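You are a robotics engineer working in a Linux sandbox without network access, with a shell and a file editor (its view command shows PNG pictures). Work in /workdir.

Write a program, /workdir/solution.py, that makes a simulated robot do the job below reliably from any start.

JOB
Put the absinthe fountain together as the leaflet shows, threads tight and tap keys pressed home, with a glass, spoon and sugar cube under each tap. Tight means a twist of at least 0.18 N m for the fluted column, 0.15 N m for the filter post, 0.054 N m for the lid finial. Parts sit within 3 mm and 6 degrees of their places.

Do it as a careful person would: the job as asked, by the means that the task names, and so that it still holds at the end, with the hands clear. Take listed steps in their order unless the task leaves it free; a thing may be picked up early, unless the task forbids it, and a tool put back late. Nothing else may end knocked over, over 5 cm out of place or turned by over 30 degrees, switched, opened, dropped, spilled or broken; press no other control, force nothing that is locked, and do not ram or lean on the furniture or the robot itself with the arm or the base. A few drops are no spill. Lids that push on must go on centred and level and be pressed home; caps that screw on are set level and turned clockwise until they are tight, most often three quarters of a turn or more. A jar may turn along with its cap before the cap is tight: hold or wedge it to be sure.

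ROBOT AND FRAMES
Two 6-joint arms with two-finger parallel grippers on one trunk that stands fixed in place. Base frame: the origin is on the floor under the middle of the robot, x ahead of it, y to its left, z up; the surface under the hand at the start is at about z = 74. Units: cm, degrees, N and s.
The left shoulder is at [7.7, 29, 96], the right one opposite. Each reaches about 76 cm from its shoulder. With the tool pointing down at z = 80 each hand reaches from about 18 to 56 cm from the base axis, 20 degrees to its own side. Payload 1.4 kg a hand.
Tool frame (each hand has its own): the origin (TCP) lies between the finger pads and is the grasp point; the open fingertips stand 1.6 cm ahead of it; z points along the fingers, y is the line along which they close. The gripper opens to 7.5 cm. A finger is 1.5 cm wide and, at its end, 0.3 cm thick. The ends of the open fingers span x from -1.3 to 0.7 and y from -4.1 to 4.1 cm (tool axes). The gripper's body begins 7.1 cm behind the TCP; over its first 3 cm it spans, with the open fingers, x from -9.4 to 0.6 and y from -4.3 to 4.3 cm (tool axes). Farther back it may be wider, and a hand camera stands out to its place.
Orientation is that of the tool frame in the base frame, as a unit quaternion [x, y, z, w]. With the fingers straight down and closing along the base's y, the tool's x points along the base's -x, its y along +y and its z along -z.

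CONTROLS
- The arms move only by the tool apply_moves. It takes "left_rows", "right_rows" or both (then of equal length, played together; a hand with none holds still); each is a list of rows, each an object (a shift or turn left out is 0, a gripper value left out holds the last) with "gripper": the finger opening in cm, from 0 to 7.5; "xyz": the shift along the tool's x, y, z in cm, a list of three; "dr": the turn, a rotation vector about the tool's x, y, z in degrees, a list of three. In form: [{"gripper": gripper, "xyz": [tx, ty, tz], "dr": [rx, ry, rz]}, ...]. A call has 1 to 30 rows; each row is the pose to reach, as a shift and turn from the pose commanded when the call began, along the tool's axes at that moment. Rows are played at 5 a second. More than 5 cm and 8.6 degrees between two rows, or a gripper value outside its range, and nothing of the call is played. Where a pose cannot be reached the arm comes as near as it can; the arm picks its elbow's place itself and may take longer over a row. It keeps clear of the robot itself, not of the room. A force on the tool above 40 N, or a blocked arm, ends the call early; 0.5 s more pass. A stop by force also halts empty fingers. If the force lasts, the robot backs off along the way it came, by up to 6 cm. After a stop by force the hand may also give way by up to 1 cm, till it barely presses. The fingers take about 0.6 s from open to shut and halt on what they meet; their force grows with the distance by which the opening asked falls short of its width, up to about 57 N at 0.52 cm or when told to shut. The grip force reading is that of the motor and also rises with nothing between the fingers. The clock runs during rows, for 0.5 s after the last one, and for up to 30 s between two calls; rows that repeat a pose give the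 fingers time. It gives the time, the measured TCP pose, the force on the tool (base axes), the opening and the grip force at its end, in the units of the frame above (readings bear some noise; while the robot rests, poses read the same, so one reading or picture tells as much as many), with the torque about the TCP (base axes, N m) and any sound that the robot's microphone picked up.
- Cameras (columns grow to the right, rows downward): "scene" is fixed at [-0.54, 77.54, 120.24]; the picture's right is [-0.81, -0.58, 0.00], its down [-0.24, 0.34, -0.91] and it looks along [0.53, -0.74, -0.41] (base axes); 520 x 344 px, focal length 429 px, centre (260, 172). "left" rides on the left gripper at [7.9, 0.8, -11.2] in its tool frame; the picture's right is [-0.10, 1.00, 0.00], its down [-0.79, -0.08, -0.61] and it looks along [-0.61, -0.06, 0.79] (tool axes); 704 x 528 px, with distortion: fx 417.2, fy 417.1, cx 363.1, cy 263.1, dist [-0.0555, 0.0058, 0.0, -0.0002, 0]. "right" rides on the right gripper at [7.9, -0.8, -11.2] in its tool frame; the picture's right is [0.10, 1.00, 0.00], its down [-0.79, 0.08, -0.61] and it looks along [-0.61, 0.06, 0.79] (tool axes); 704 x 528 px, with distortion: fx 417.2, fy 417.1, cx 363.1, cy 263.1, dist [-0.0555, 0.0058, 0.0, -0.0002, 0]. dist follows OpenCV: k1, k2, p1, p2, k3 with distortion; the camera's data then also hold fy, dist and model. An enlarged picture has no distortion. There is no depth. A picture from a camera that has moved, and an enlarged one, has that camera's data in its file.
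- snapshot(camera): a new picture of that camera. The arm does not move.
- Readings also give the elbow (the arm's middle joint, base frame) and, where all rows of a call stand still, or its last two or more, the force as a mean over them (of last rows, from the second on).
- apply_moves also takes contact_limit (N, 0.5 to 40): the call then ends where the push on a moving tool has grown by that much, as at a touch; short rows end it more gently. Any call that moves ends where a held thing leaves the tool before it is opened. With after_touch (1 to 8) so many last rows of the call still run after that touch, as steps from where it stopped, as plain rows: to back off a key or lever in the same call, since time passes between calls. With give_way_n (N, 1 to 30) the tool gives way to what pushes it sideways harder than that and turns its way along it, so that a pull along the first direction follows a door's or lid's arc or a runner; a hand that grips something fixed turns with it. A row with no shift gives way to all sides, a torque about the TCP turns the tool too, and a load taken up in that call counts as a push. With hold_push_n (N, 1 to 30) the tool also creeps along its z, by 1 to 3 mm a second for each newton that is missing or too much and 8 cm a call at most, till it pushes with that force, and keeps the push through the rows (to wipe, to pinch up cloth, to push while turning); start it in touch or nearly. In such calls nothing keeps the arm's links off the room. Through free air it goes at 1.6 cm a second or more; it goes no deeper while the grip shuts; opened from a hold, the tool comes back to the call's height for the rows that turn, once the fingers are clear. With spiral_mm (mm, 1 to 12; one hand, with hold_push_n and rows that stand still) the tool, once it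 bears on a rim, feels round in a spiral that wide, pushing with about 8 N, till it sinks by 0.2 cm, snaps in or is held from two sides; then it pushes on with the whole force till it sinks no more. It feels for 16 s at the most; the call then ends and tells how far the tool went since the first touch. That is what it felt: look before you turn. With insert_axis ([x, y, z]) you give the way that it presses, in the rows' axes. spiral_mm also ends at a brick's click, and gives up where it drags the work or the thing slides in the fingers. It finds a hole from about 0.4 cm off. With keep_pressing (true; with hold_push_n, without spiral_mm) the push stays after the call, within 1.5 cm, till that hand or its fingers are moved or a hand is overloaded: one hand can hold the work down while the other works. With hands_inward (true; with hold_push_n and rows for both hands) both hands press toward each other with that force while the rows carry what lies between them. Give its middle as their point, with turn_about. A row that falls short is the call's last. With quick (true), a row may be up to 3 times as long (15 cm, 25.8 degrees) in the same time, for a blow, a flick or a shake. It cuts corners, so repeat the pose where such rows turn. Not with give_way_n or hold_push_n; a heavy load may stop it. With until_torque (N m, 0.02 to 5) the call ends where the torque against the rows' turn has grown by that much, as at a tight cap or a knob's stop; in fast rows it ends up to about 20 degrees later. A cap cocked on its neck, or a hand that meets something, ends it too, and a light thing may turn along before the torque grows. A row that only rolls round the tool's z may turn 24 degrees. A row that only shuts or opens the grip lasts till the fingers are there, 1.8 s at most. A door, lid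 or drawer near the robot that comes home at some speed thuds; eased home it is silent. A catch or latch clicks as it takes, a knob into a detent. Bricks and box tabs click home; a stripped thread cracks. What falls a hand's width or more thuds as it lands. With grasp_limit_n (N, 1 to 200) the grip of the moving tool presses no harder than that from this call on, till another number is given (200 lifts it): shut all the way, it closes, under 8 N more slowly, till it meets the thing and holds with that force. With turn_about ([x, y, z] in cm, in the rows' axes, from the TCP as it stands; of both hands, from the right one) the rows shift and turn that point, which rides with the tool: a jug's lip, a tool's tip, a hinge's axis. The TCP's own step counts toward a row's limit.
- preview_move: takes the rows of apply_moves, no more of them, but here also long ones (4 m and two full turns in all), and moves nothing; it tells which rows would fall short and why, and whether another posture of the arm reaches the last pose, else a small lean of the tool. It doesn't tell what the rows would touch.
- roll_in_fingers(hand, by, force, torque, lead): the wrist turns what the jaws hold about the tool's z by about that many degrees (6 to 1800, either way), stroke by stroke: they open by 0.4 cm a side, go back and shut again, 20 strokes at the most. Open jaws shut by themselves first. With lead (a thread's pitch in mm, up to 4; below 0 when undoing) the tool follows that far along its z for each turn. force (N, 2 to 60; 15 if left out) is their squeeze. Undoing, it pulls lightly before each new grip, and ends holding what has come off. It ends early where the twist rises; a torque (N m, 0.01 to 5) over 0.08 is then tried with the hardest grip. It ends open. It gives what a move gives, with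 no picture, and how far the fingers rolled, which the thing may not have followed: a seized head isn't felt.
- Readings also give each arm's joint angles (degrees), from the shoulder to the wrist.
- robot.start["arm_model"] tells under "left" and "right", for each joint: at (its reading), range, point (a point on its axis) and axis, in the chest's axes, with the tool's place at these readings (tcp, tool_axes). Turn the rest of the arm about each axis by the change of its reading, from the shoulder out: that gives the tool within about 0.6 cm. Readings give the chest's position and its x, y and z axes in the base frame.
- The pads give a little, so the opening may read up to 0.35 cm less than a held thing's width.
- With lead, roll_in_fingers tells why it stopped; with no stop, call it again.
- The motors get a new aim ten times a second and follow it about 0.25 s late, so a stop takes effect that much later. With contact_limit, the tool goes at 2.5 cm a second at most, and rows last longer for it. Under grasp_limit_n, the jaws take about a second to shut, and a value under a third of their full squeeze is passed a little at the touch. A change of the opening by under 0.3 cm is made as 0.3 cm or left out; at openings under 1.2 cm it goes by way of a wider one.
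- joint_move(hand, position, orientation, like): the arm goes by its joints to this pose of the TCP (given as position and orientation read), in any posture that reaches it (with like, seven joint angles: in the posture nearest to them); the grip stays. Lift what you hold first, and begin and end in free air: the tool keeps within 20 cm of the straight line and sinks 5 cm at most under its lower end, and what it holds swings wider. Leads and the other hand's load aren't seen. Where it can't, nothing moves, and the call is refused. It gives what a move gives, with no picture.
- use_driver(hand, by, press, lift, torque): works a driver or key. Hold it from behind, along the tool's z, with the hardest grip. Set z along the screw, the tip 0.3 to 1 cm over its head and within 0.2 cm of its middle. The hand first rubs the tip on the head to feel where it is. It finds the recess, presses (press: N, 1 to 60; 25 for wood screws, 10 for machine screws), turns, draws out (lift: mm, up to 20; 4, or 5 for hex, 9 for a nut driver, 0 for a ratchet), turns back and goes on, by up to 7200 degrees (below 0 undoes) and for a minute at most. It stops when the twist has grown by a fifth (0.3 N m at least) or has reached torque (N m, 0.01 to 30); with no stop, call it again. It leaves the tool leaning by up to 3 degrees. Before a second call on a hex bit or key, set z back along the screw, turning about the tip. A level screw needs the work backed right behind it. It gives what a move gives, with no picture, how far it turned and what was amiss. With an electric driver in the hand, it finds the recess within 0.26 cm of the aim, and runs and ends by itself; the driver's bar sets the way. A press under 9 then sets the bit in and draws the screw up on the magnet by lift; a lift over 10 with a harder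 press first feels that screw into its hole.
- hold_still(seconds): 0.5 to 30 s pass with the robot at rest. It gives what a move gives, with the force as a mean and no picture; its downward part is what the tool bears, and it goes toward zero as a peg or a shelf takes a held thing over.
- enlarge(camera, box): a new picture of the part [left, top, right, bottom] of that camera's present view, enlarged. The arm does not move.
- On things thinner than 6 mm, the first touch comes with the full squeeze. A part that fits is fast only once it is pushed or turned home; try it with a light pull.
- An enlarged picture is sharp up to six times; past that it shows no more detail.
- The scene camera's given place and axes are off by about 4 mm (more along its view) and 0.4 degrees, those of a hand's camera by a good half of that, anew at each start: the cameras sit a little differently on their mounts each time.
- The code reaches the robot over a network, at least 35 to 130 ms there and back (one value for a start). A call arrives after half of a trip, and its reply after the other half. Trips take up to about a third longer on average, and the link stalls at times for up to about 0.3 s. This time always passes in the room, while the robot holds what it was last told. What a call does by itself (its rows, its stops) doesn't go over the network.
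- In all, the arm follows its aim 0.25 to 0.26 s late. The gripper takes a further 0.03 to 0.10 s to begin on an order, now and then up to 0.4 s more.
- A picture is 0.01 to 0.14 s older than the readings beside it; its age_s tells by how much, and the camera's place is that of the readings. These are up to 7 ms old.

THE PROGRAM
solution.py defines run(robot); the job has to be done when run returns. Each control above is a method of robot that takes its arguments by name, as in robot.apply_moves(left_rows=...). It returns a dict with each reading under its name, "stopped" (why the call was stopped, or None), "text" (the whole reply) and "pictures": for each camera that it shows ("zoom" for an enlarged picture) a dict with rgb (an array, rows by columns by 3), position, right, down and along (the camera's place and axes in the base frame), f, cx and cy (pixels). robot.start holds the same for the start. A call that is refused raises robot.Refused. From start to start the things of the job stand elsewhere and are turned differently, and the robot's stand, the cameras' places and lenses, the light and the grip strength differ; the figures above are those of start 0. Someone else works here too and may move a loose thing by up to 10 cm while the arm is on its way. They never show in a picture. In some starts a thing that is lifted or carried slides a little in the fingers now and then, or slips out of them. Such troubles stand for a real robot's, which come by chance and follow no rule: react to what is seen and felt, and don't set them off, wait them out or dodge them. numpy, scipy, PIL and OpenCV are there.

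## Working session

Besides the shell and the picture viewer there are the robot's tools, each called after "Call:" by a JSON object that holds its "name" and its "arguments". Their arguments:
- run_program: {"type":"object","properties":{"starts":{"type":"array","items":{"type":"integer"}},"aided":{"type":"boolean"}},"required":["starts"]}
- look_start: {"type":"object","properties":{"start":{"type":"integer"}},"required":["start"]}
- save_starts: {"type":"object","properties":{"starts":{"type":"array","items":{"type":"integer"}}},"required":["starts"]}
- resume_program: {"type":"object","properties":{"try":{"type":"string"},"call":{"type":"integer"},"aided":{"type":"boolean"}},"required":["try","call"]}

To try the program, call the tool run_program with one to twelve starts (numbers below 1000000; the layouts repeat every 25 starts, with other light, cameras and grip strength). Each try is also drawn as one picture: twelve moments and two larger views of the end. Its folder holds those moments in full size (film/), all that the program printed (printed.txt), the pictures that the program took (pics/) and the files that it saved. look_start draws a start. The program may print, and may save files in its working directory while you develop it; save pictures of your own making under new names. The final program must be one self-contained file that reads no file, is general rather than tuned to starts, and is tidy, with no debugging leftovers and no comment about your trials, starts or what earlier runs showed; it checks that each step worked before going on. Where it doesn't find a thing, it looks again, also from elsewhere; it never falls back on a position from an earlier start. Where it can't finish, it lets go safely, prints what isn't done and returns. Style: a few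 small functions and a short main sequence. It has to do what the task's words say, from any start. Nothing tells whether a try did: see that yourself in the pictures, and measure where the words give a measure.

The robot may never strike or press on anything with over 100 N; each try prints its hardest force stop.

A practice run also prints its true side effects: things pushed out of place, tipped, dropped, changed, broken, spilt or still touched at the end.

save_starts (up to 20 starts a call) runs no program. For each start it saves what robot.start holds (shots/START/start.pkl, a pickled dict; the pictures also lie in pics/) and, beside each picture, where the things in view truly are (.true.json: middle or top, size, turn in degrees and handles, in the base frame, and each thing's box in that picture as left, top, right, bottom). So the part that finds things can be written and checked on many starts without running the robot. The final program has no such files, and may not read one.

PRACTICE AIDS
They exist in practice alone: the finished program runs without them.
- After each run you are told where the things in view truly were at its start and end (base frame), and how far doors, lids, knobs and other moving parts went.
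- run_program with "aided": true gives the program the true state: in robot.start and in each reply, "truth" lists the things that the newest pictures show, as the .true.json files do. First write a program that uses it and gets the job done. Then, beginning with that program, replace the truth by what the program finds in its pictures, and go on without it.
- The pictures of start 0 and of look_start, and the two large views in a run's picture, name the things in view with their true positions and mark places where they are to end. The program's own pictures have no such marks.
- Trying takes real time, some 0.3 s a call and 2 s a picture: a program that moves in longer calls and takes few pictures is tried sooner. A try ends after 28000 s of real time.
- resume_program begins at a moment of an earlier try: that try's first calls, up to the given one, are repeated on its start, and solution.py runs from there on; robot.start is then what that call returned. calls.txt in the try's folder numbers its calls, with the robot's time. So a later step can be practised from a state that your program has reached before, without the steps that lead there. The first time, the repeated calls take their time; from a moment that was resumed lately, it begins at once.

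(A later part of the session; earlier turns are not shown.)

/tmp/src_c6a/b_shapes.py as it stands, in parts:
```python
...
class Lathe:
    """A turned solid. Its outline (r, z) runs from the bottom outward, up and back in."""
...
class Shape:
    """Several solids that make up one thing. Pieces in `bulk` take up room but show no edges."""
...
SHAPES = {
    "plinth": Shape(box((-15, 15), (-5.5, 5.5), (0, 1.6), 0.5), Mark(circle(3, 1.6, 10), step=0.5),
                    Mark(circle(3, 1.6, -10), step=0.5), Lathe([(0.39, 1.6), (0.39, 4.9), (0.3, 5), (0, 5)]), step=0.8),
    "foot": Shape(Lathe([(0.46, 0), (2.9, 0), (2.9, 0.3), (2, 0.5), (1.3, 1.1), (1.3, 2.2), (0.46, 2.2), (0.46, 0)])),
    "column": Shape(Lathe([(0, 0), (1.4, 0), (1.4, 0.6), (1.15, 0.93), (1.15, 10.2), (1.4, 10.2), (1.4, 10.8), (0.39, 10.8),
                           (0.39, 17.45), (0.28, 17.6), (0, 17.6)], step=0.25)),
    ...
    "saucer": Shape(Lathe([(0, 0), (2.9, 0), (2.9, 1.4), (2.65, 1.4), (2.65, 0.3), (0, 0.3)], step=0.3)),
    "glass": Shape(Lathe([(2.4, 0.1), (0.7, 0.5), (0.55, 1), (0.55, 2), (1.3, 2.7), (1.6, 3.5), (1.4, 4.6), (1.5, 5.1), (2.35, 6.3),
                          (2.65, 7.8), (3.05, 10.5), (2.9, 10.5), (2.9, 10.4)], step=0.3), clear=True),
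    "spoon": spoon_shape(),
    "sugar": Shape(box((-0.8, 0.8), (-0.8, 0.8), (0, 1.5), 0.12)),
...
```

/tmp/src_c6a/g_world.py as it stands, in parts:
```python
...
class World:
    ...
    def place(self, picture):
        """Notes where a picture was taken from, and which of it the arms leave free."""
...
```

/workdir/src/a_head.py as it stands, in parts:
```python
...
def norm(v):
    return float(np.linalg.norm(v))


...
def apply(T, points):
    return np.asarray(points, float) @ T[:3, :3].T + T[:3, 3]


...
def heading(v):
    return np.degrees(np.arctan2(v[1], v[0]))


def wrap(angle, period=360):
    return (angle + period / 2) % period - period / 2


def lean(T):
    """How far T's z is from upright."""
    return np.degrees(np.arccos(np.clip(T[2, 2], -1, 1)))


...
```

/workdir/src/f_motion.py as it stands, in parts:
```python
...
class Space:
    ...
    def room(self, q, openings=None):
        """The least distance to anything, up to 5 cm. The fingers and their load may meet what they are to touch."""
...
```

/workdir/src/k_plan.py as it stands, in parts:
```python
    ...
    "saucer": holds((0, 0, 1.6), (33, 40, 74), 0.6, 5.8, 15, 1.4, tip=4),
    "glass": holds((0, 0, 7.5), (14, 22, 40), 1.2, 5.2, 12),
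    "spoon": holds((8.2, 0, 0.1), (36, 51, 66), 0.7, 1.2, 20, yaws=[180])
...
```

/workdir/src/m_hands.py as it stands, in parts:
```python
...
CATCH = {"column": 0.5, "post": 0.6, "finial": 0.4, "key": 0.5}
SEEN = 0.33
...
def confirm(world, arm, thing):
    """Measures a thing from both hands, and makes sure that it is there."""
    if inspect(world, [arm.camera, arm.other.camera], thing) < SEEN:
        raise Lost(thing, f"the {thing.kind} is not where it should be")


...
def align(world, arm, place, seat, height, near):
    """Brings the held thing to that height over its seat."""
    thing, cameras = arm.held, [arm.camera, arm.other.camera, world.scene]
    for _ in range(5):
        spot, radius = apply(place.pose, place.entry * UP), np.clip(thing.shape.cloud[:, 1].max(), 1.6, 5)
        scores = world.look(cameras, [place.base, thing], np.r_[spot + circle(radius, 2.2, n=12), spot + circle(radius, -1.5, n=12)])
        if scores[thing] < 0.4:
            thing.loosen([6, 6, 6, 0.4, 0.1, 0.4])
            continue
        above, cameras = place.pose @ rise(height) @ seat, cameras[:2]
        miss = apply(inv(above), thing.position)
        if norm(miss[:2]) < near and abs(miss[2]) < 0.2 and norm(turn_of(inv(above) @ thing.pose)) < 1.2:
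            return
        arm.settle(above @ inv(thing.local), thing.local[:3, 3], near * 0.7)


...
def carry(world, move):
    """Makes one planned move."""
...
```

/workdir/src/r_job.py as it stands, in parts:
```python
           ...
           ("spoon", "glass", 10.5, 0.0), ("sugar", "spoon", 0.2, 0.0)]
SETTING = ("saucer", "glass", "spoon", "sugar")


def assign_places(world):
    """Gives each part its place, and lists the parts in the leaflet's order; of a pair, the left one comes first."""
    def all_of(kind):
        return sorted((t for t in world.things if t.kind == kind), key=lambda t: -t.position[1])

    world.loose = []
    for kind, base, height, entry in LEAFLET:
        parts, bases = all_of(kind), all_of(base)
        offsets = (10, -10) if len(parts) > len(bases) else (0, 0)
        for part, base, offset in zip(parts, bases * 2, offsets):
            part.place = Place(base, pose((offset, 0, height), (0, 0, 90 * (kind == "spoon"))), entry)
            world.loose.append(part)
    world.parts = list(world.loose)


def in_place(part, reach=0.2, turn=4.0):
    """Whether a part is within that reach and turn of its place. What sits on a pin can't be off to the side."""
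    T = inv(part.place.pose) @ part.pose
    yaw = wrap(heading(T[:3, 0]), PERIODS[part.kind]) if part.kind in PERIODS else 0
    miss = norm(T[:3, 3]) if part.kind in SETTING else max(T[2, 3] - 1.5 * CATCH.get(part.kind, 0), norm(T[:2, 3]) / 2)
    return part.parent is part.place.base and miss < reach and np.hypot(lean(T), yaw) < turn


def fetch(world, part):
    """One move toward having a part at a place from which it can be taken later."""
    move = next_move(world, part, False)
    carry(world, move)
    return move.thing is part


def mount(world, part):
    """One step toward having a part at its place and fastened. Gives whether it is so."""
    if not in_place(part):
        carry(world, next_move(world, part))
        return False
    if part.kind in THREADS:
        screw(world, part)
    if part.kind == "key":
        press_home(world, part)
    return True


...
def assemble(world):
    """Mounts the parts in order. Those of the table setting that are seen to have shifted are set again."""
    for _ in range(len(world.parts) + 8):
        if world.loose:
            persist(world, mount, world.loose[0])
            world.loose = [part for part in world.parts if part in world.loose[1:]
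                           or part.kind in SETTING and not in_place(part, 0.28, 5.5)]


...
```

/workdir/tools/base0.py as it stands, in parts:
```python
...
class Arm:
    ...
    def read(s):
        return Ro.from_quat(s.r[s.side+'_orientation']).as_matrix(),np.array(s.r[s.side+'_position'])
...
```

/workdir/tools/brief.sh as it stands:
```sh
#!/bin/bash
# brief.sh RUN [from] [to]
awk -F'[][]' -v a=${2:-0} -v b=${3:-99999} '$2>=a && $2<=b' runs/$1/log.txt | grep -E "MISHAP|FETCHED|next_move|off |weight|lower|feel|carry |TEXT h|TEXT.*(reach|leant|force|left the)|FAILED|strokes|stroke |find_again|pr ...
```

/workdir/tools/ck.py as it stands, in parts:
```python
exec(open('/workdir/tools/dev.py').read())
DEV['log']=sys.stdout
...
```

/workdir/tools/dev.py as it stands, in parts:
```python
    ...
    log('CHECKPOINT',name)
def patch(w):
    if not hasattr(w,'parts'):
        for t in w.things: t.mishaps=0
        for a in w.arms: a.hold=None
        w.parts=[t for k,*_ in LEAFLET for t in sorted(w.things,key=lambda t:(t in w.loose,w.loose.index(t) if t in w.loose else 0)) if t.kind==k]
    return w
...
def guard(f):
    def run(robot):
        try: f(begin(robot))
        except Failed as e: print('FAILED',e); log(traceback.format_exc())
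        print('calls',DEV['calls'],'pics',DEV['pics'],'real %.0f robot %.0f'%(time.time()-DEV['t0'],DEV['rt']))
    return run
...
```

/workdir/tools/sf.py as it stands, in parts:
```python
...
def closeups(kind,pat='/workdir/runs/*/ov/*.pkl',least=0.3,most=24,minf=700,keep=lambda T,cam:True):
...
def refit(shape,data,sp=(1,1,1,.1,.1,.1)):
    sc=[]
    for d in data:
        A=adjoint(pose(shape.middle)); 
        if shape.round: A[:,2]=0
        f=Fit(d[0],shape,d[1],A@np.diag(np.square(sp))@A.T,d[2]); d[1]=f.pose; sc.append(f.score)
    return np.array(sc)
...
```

View /workdir/tmp/m.png

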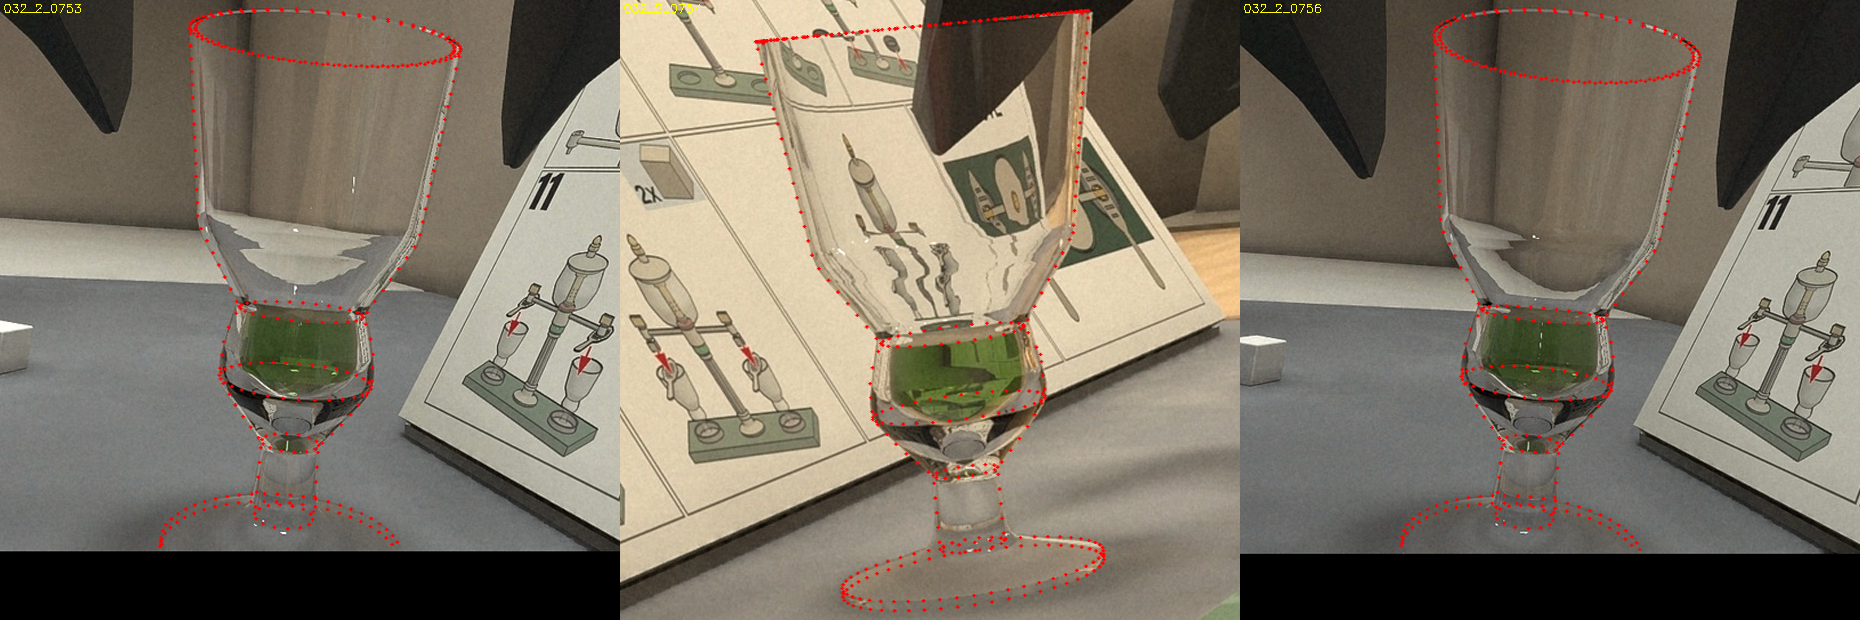

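```bash
cd /workdir; export OMP_NUM_THREADS=1 OPENBLAS_NUM_THREADS=1; python3 - <<'E'
p='src/b_shapes.py'; s=open(p).read()
i=s.index('    "glass": Shape('); j=s.index('    "spoon": spoon_shape')
s=s[:i]+'''    "glass": Shape(Lathe([(2.42, 0), (2.42, 0.15), (0.95, 0.5), (0.72, 0.65), (0.6, 0.9), (0.6, 1.9), (0.75, 2.2), (1.15, 2.62),
                          (1.55, 3.15), (1.64, 3.5), (1.56, 4.05), (1.36, 4.55), (1.37, 4.75), (2.4, 6.3), (3.06, 10.5),
                          (2.93, 10.5), (2.93, 10.4)], step=0.3), clear=True),
'''+s[j:]
open(p,'w').write(s)
p='src/k_plan.py'; s=open(p).read()
s=s.replace('(14, 22, 40), 1.2, 5.2, 12)','(14, 22, 40), 1.2, 5.9, 12)')
open(p,'w').write(s)
p='tools/dev.py'; s=open(p).read()
s=s.replace("def patch(w):\n","def patch(w):\n    w.unseen.shape=UNSEEN\n")
open(p,'w').write(s)
p='src/m_hands.py'; s=open(p).read()
s=s.replace("if scores[thing] < 0.4:","if scores[thing] < SEEN + 0.05 * (not thing.shape.clear):")
open(p,'w').write(s)
E
cat > tmp/g2.py <<'E'
exec(open('/workdir/tools/sf.py').read())
data=closeups('glass','/workdir/runs/032*/ov/*.pkl',minf=300); print(refit(SHAPES['glass'],data))
E
python3 tmp/g2.py; cat > solution.py <<'E'
exec(open('/workdir/tools/dev.py').read())
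run=guard(whole)
E
```

```text
[0.46 0.58 0.46]
```

Call:
{"name": "resume_program", "arguments": {"try": "032_start2", "call": 750, "aided": true}}

```text
start 2: the program ran to its end; ended at 1803 s after 218 calls; force stops 0; side effects: none; picture: runs/033_start2/film.png
truly, at the start (base frame, cm): marble plinth middle [49.0, 2.0, 76.5], turned -90.0 degrees; bell foot middle [39.1, 22.1, 75.1], turned -3.0 degrees; green knop middle [30.5, 12.4, 74.8], turned -57.0 degrees; tap crosspiece middle [29.4, -6.8, 75.5], turned -102.0 degrees; rubber gasket middle [36.9, -3.0, 75.6], turned -84.0 degrees; fountain bowl middle [63.5, 29.4, 78.5], turned 107.0 degrees; domed lid middle [43.0, 32.7, 76.2], turned -86.0 degrees; pewter saucer middle [46.0, -22.0, 74.7], turned -33.0 degrees; absinthe glass middle [63.0, -1.4, 79.2], turned 75.0 degrees; slotted spoon middle [30.7, -27.1, 75.6], turned -89.0 degrees; sugar cube middle [59.1, -14.1, 74.7], turned -16.0 degrees; pewter saucer middle [63.3, -20.2, 74.7], turned -87.0 degrees; absinthe glass middle [59.9, -31.1, 79.2], turned 143.0 degrees; slotted spoon middle [36.1, -27.1, 75.6], turned -89.0 degrees; sugar cube middle [57.9, 14.6, 74.7], turned -135.0 degrees; fluted column middle [28.5, 34.4, 84.6], turned -86.0 degrees
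truly, at the end (base frame, cm): marble plinth middle [49.0, 2.0, 76.5], turned -90.0 degrees; bell foot middle [48.9, 1.9, 76.7], turned -25.0 degrees; green knop middle [48.9, 1.9, 89.4], turned -84.0 degrees; tap crosspiece middle [49.0, 1.9, 91.7], turned -97.0 degrees; rubber gasket middle [48.9, 1.9, 93.4], turned -90.0 degrees; fountain bowl middle [48.9, 2.0, 98.2], turned 71.0 degrees; domed lid middle [48.9, 1.9, 104.2], turned -168.0 degrees; pewter saucer middle [48.9, -8.1, 75.8], turned 98.0 degrees; absinthe glass middle [49.1, 11.9, 80.6], turned 117.0 degrees; slotted spoon middle [46.1, -8.3, 86.0], turned -180.0 degrees; sugar cube middle [48.8, -8.4, 86.8], turned 0.0 degrees; pewter saucer middle [49.1, 11.9, 75.8], turned -61.0 degrees; absinthe glass middle [49.0, -8.2, 80.6], turned -151.0 degrees; slotted spoon middle [46.3, 11.8, 86.0], turned -180.0 degrees; sugar cube middle [49.1, 11.8, 86.8], turned -90.0 degrees; fluted column middle [49.0, 2.0, 86.6], turned 156.0 degrees
resumed 032_start2/ck_saucer_750.pkl
END []
calls 968 pics 77 real 422 robot 303
```

```bash
cd /workdir; tools/brief.sh 033_start2
```

```text
[750] next_move glass left fit pitch 30 merit -0.9 to goal|[750] travel FAILED a place is out of reach|[764] weight glass 1.57 in hand off [-0.6 -0.45 -0.15 0.02 -0.02 0.48]|[773] 0.40 () got 0.38 [-0.03 0.08]|[774] 0.00 (0.7, 0.4) got 0.08 [ 0.01 -0.1 ]|[779] carry glass off [-0.75 0.54 -0. -0.1 -0.08 0.08]|[780] CK glass
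[780] next_move glass right fit pitch 22 merit -0.4 to goal|[780] travel FAILED a place is out of reach|[793] weight glass 1.38 in hand off [-0.16 -1.01 -0.05 0.12 -0.03 0.26]|[809] 0.40 () got 0.49 [-0. 0.1]|[810] 0.00 (0.7, 0.4) got 0.02 [-0.01 0. ]|[815] carry glass off [-0.44 0.45 -0. 0.01 -0.16 0.14]|[816] CK glass
[816] next_move glass right fit pitch 18 merit -0.2 to goal|[828] weight glass 1.48 in hand off [-0.34 -0.32 0.18 0.11 -0.08 0.2 ]|[833] 0.40 () got 0.36 [0.02 0.1 ]|[834] 0.00 (0.7, 0.4) got 0.03 [-0.03 0.01]|[839] carry glass off [-0.42 0.31 0. -0.04 -0.08 0.12]|[840] CK glass
[840] next_move spoon right fit pitch 60 merit -1.3 to goal|[854] weight spoon 0.30 in hand off [-0.59 0.3 0.39 0.04 -0.09 0.02]|[871] -0.15 () got -0.15 [ 0.02 -0.08]|[872] 0.00 (0, 0.4) got -0.11 [0.04 0.06]|[877] carry spoon off [-0.05 -0.23 0.01 0.04 0.14 -0. ]|[878] CK spoon
[878] next_move spoon right fit pitch 60 merit -1.6 to goal|[891] weight spoon 0.60 in hand off [ 0.62 0.08 -1.04 0.09 0.16 0.16]|[897] -0.15 () got -0.05 [0.06 0.08]|[898] 0.00 (0, 0.4) got 0.05 [0.06 0.01]|[903] carry spoon off [ 0.09 -0.12 -0. 0.07 0.09 -0.04]|[904] CK spoon
[904] next_move sugar left fit pitch 38 merit -3.0 to goal|[916] weight sugar -0.46 in hand off [-0.16 0.06 0.03 0.01 0.11 -0.05]|[925] -0.15 () got -0.02 [-0.21 -0.02]|[926] 0.00 (0, 0.4) got 0.04 [-0.01 -0.07]|[931] carry sugar off [ 0.13 -0.22 -0.77 0.1 -0.03 -0.05]|[932] CK sugar
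[932] next_move sugar right fit pitch 40 merit -2.3 to goal|[947] weight sugar -0.45 in hand off [-0.31 0.42 -0.09 0.09 0.01 0.18]|[958] -0.15 () got 0.00 [ 0.06 -0.03]|[959] 0.00 (0, 0.4) got 0.03 [0.05 0.02]|[964] carry sugar off [-0.19 -0.2 -0.6 0.08 0.07 -0.01]|[965] CK sugar
[968] CHECKPOINT end
```

View /workdir/runs/033_start2/film.png

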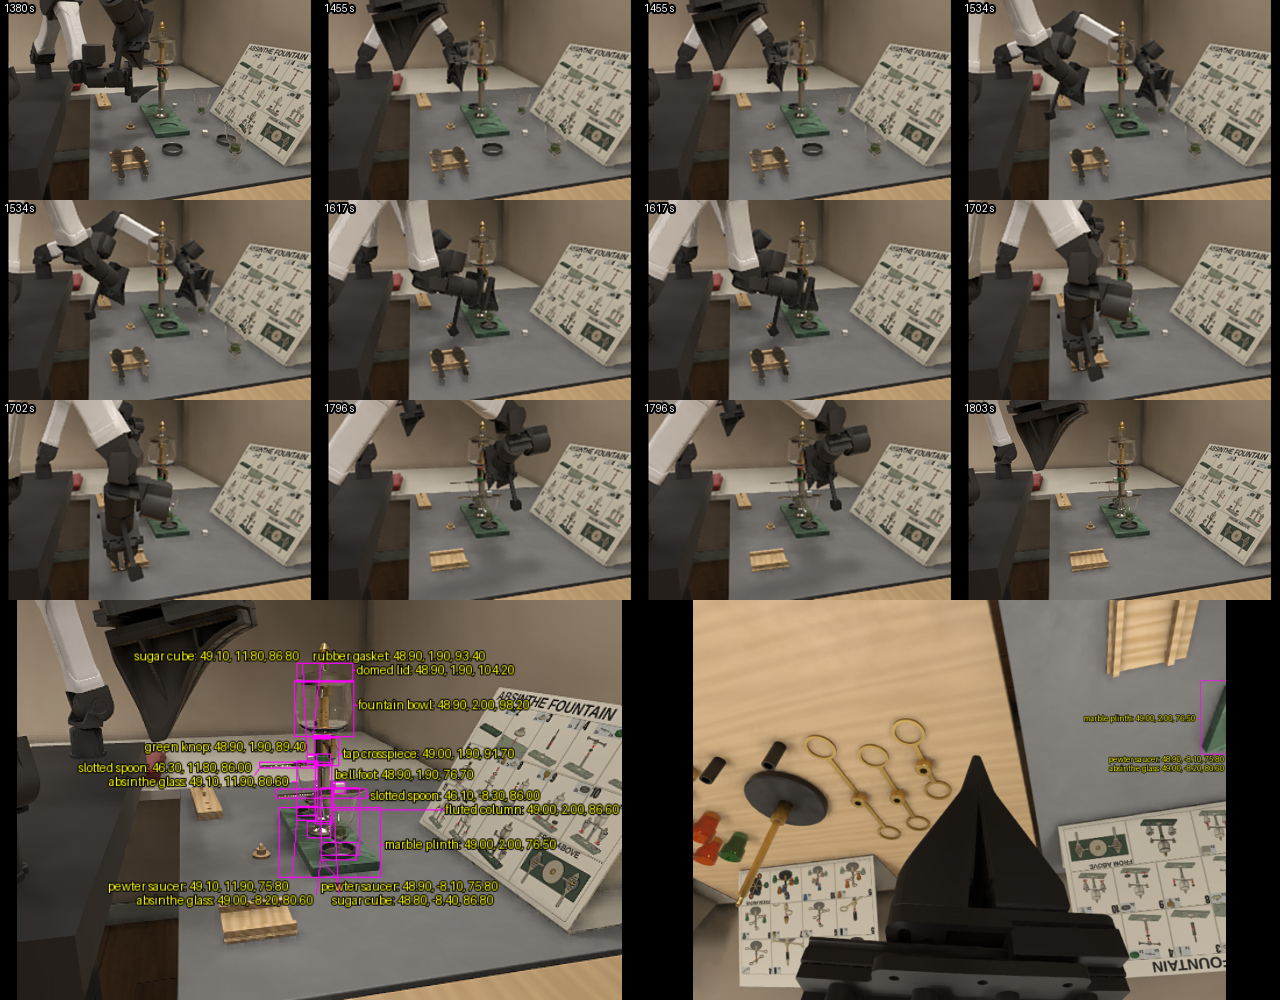

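```bash
cd /workdir; cat tools/off.py; python3 - <<'E'
p='src/r_job.py'; s=open(p).read()
i=s.index('def in_place('); j=s.index('def fetch(')
s=s[:i]+'''def in_place(part, share=0.6):
    """Whether a part is at its place, within a share of the 3 mm and 6 degrees allowed. What a pin guides gets more room."""
    T = inv(part.place.pose) @ part.pose
    yaw = wrap(heading(T[:3, 0]), PERIODS[part.kind]) if part.kind in PERIODS else 0
    aside, above = norm(T[:2, 3]) / (1 if part.kind in SETTING else 2.5), T[2, 3] - 1.5 * CATCH.get(part.kind, 0)
    return part.parent is part.place.base and max(aside / 0.3, above / 0.4, np.hypot(lean(T), yaw) / 6) < share


def centre(world, place):
    """Shifts a place halfway from its base's middle to the spot under the tap, so that small errors don't add up."""
    T = inv(world.plinth.pose) @ place.base.pose
    x, _, z = apply(T, place.seat[2, 3] * UP)
    place.seat[:2, 3] = np.clip(apply(inv(T), (np.copysign(TAP, x), 0, z))[:2] / 2, -0.12, 0.12)


'''+s[j:]
s=s.replace('''    if not in_place(part):
        carry(''','''    if not in_place(part):
        if part.kind in SETTING[1:]:
            centre(world, part.place)
        carry(''')
s=s.replace("not in_place(part, 0.28, 5.5)]","not in_place(part, 0.85)]")
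s=s.replace("offsets = (10, -10) if","offsets = (TAP, -TAP) if")
s=s.replace('''SETTING = ("saucer", "glass", "spoon", "sugar")
''','''SETTING = ("saucer", "glass", "spoon", "sugar")
TAP = 10
''')
open(p,'w').write(s)

p='src/m_hands.py'; s=open(p).read()
s=s.replace('''        if scores[thing] < SEEN + 0.05''','''        if scores[place.base] < 0.25 and world.scene in cameras:
            confirm(world, arm, place.base)
        if scores[thing] < SEEN + 0.05''')
open(p,'w').write(s)
E
grep -hE "see .* (plinth|column|bowl|lid|crosspiece|saucer|glass|spoon) " runs/020_start*/log.txt runs/023*/log.txt runs/025*/log.txt runs/032*/log.txt runs/033*/log.txt | awk '{k=$4" "$3; n[k]++; s[k]+=$5; if($5<0.33) l[k]++} END{for(k in n) printf "%s n=%d mean=%.2f low=%d\n",k,n[k],s[k]/n[k],l[k]}' | sort | paste -sd'|'
```

```text
exec(open('/workdir/tools/lib.py').read())
def load(path):
    d=pickle.load(open(path,'rb'))
    class R: start=d['start']
    w=World(R); cams={'left':w.arms[0].camera,'right':w.arms[1].camera,'scene':w.scene}; pics=[]
    for k,data,post in d['pics']:
        p=Picture(data,cams[k]); p.postures=post; pics.append(p)
    return w,pics
SURVEYS={int(p.split('start')[1].split('/')[0]):p for p in sorted(glob.glob('/workdir/runs/*/survey.pkl'))}
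bowl left n=22 mean=0.64 low=0|bowl right n=16 mean=0.55 low=1|bowl scene n=4 mean=0.47 low=0|column left n=89 mean=0.54 low=20|column right n=89 mean=0.52 low=11|column scene n=16 mean=0.55 low=1|crosspiece left n=35 mean=0.58 low=0|crosspiece right n=27 mean=0.56 low=0|crosspiece scene n=6 mean=0.40 low=1|glass left n=21 mean=0.54 low=0|glass right n=24 mean=0.50 low=2|glass scene n=5 mean=0.64 low=0|lid left n=17 mean=0.51 low=2|lid right n=9 mean=0.45 low=0|lid scene n=2 mean=0.42 low=0|plinth left n=49 mean=0.65 low=5|plinth right n=50 mean=0.61 low=3|plinth scene n=11 mean=0.61 low=0|saucer left n=20 mean=0.62 low=0|saucer right n=27 mean=0.65 low=0|saucer scene n=5 mean=0.52 low=0|spoon left n=14 mean=0.67 low=0|spoon right n=18 mean=0.74 low=0|spoon scene n=4 mean=0.73 low=0
```

```bash
cd /workdir; wc -l src/*.py; ls runs | tail -8
```

```text
   119 src/a_head.py
   216 src/b_shapes.py
   104 src/c_arm.py
   133 src/d_filter.py
   125 src/e_vision.py
   268 src/f_motion.py
   122 src/g_world.py
   309 src/h_find.py
   256 src/k_plan.py
   269 src/m_hands.py
   135 src/r_job.py
  2056 total
026_start2
027_start2
028_start2
029_start2
030_start2
031_start2
032_start2
033_start2
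```

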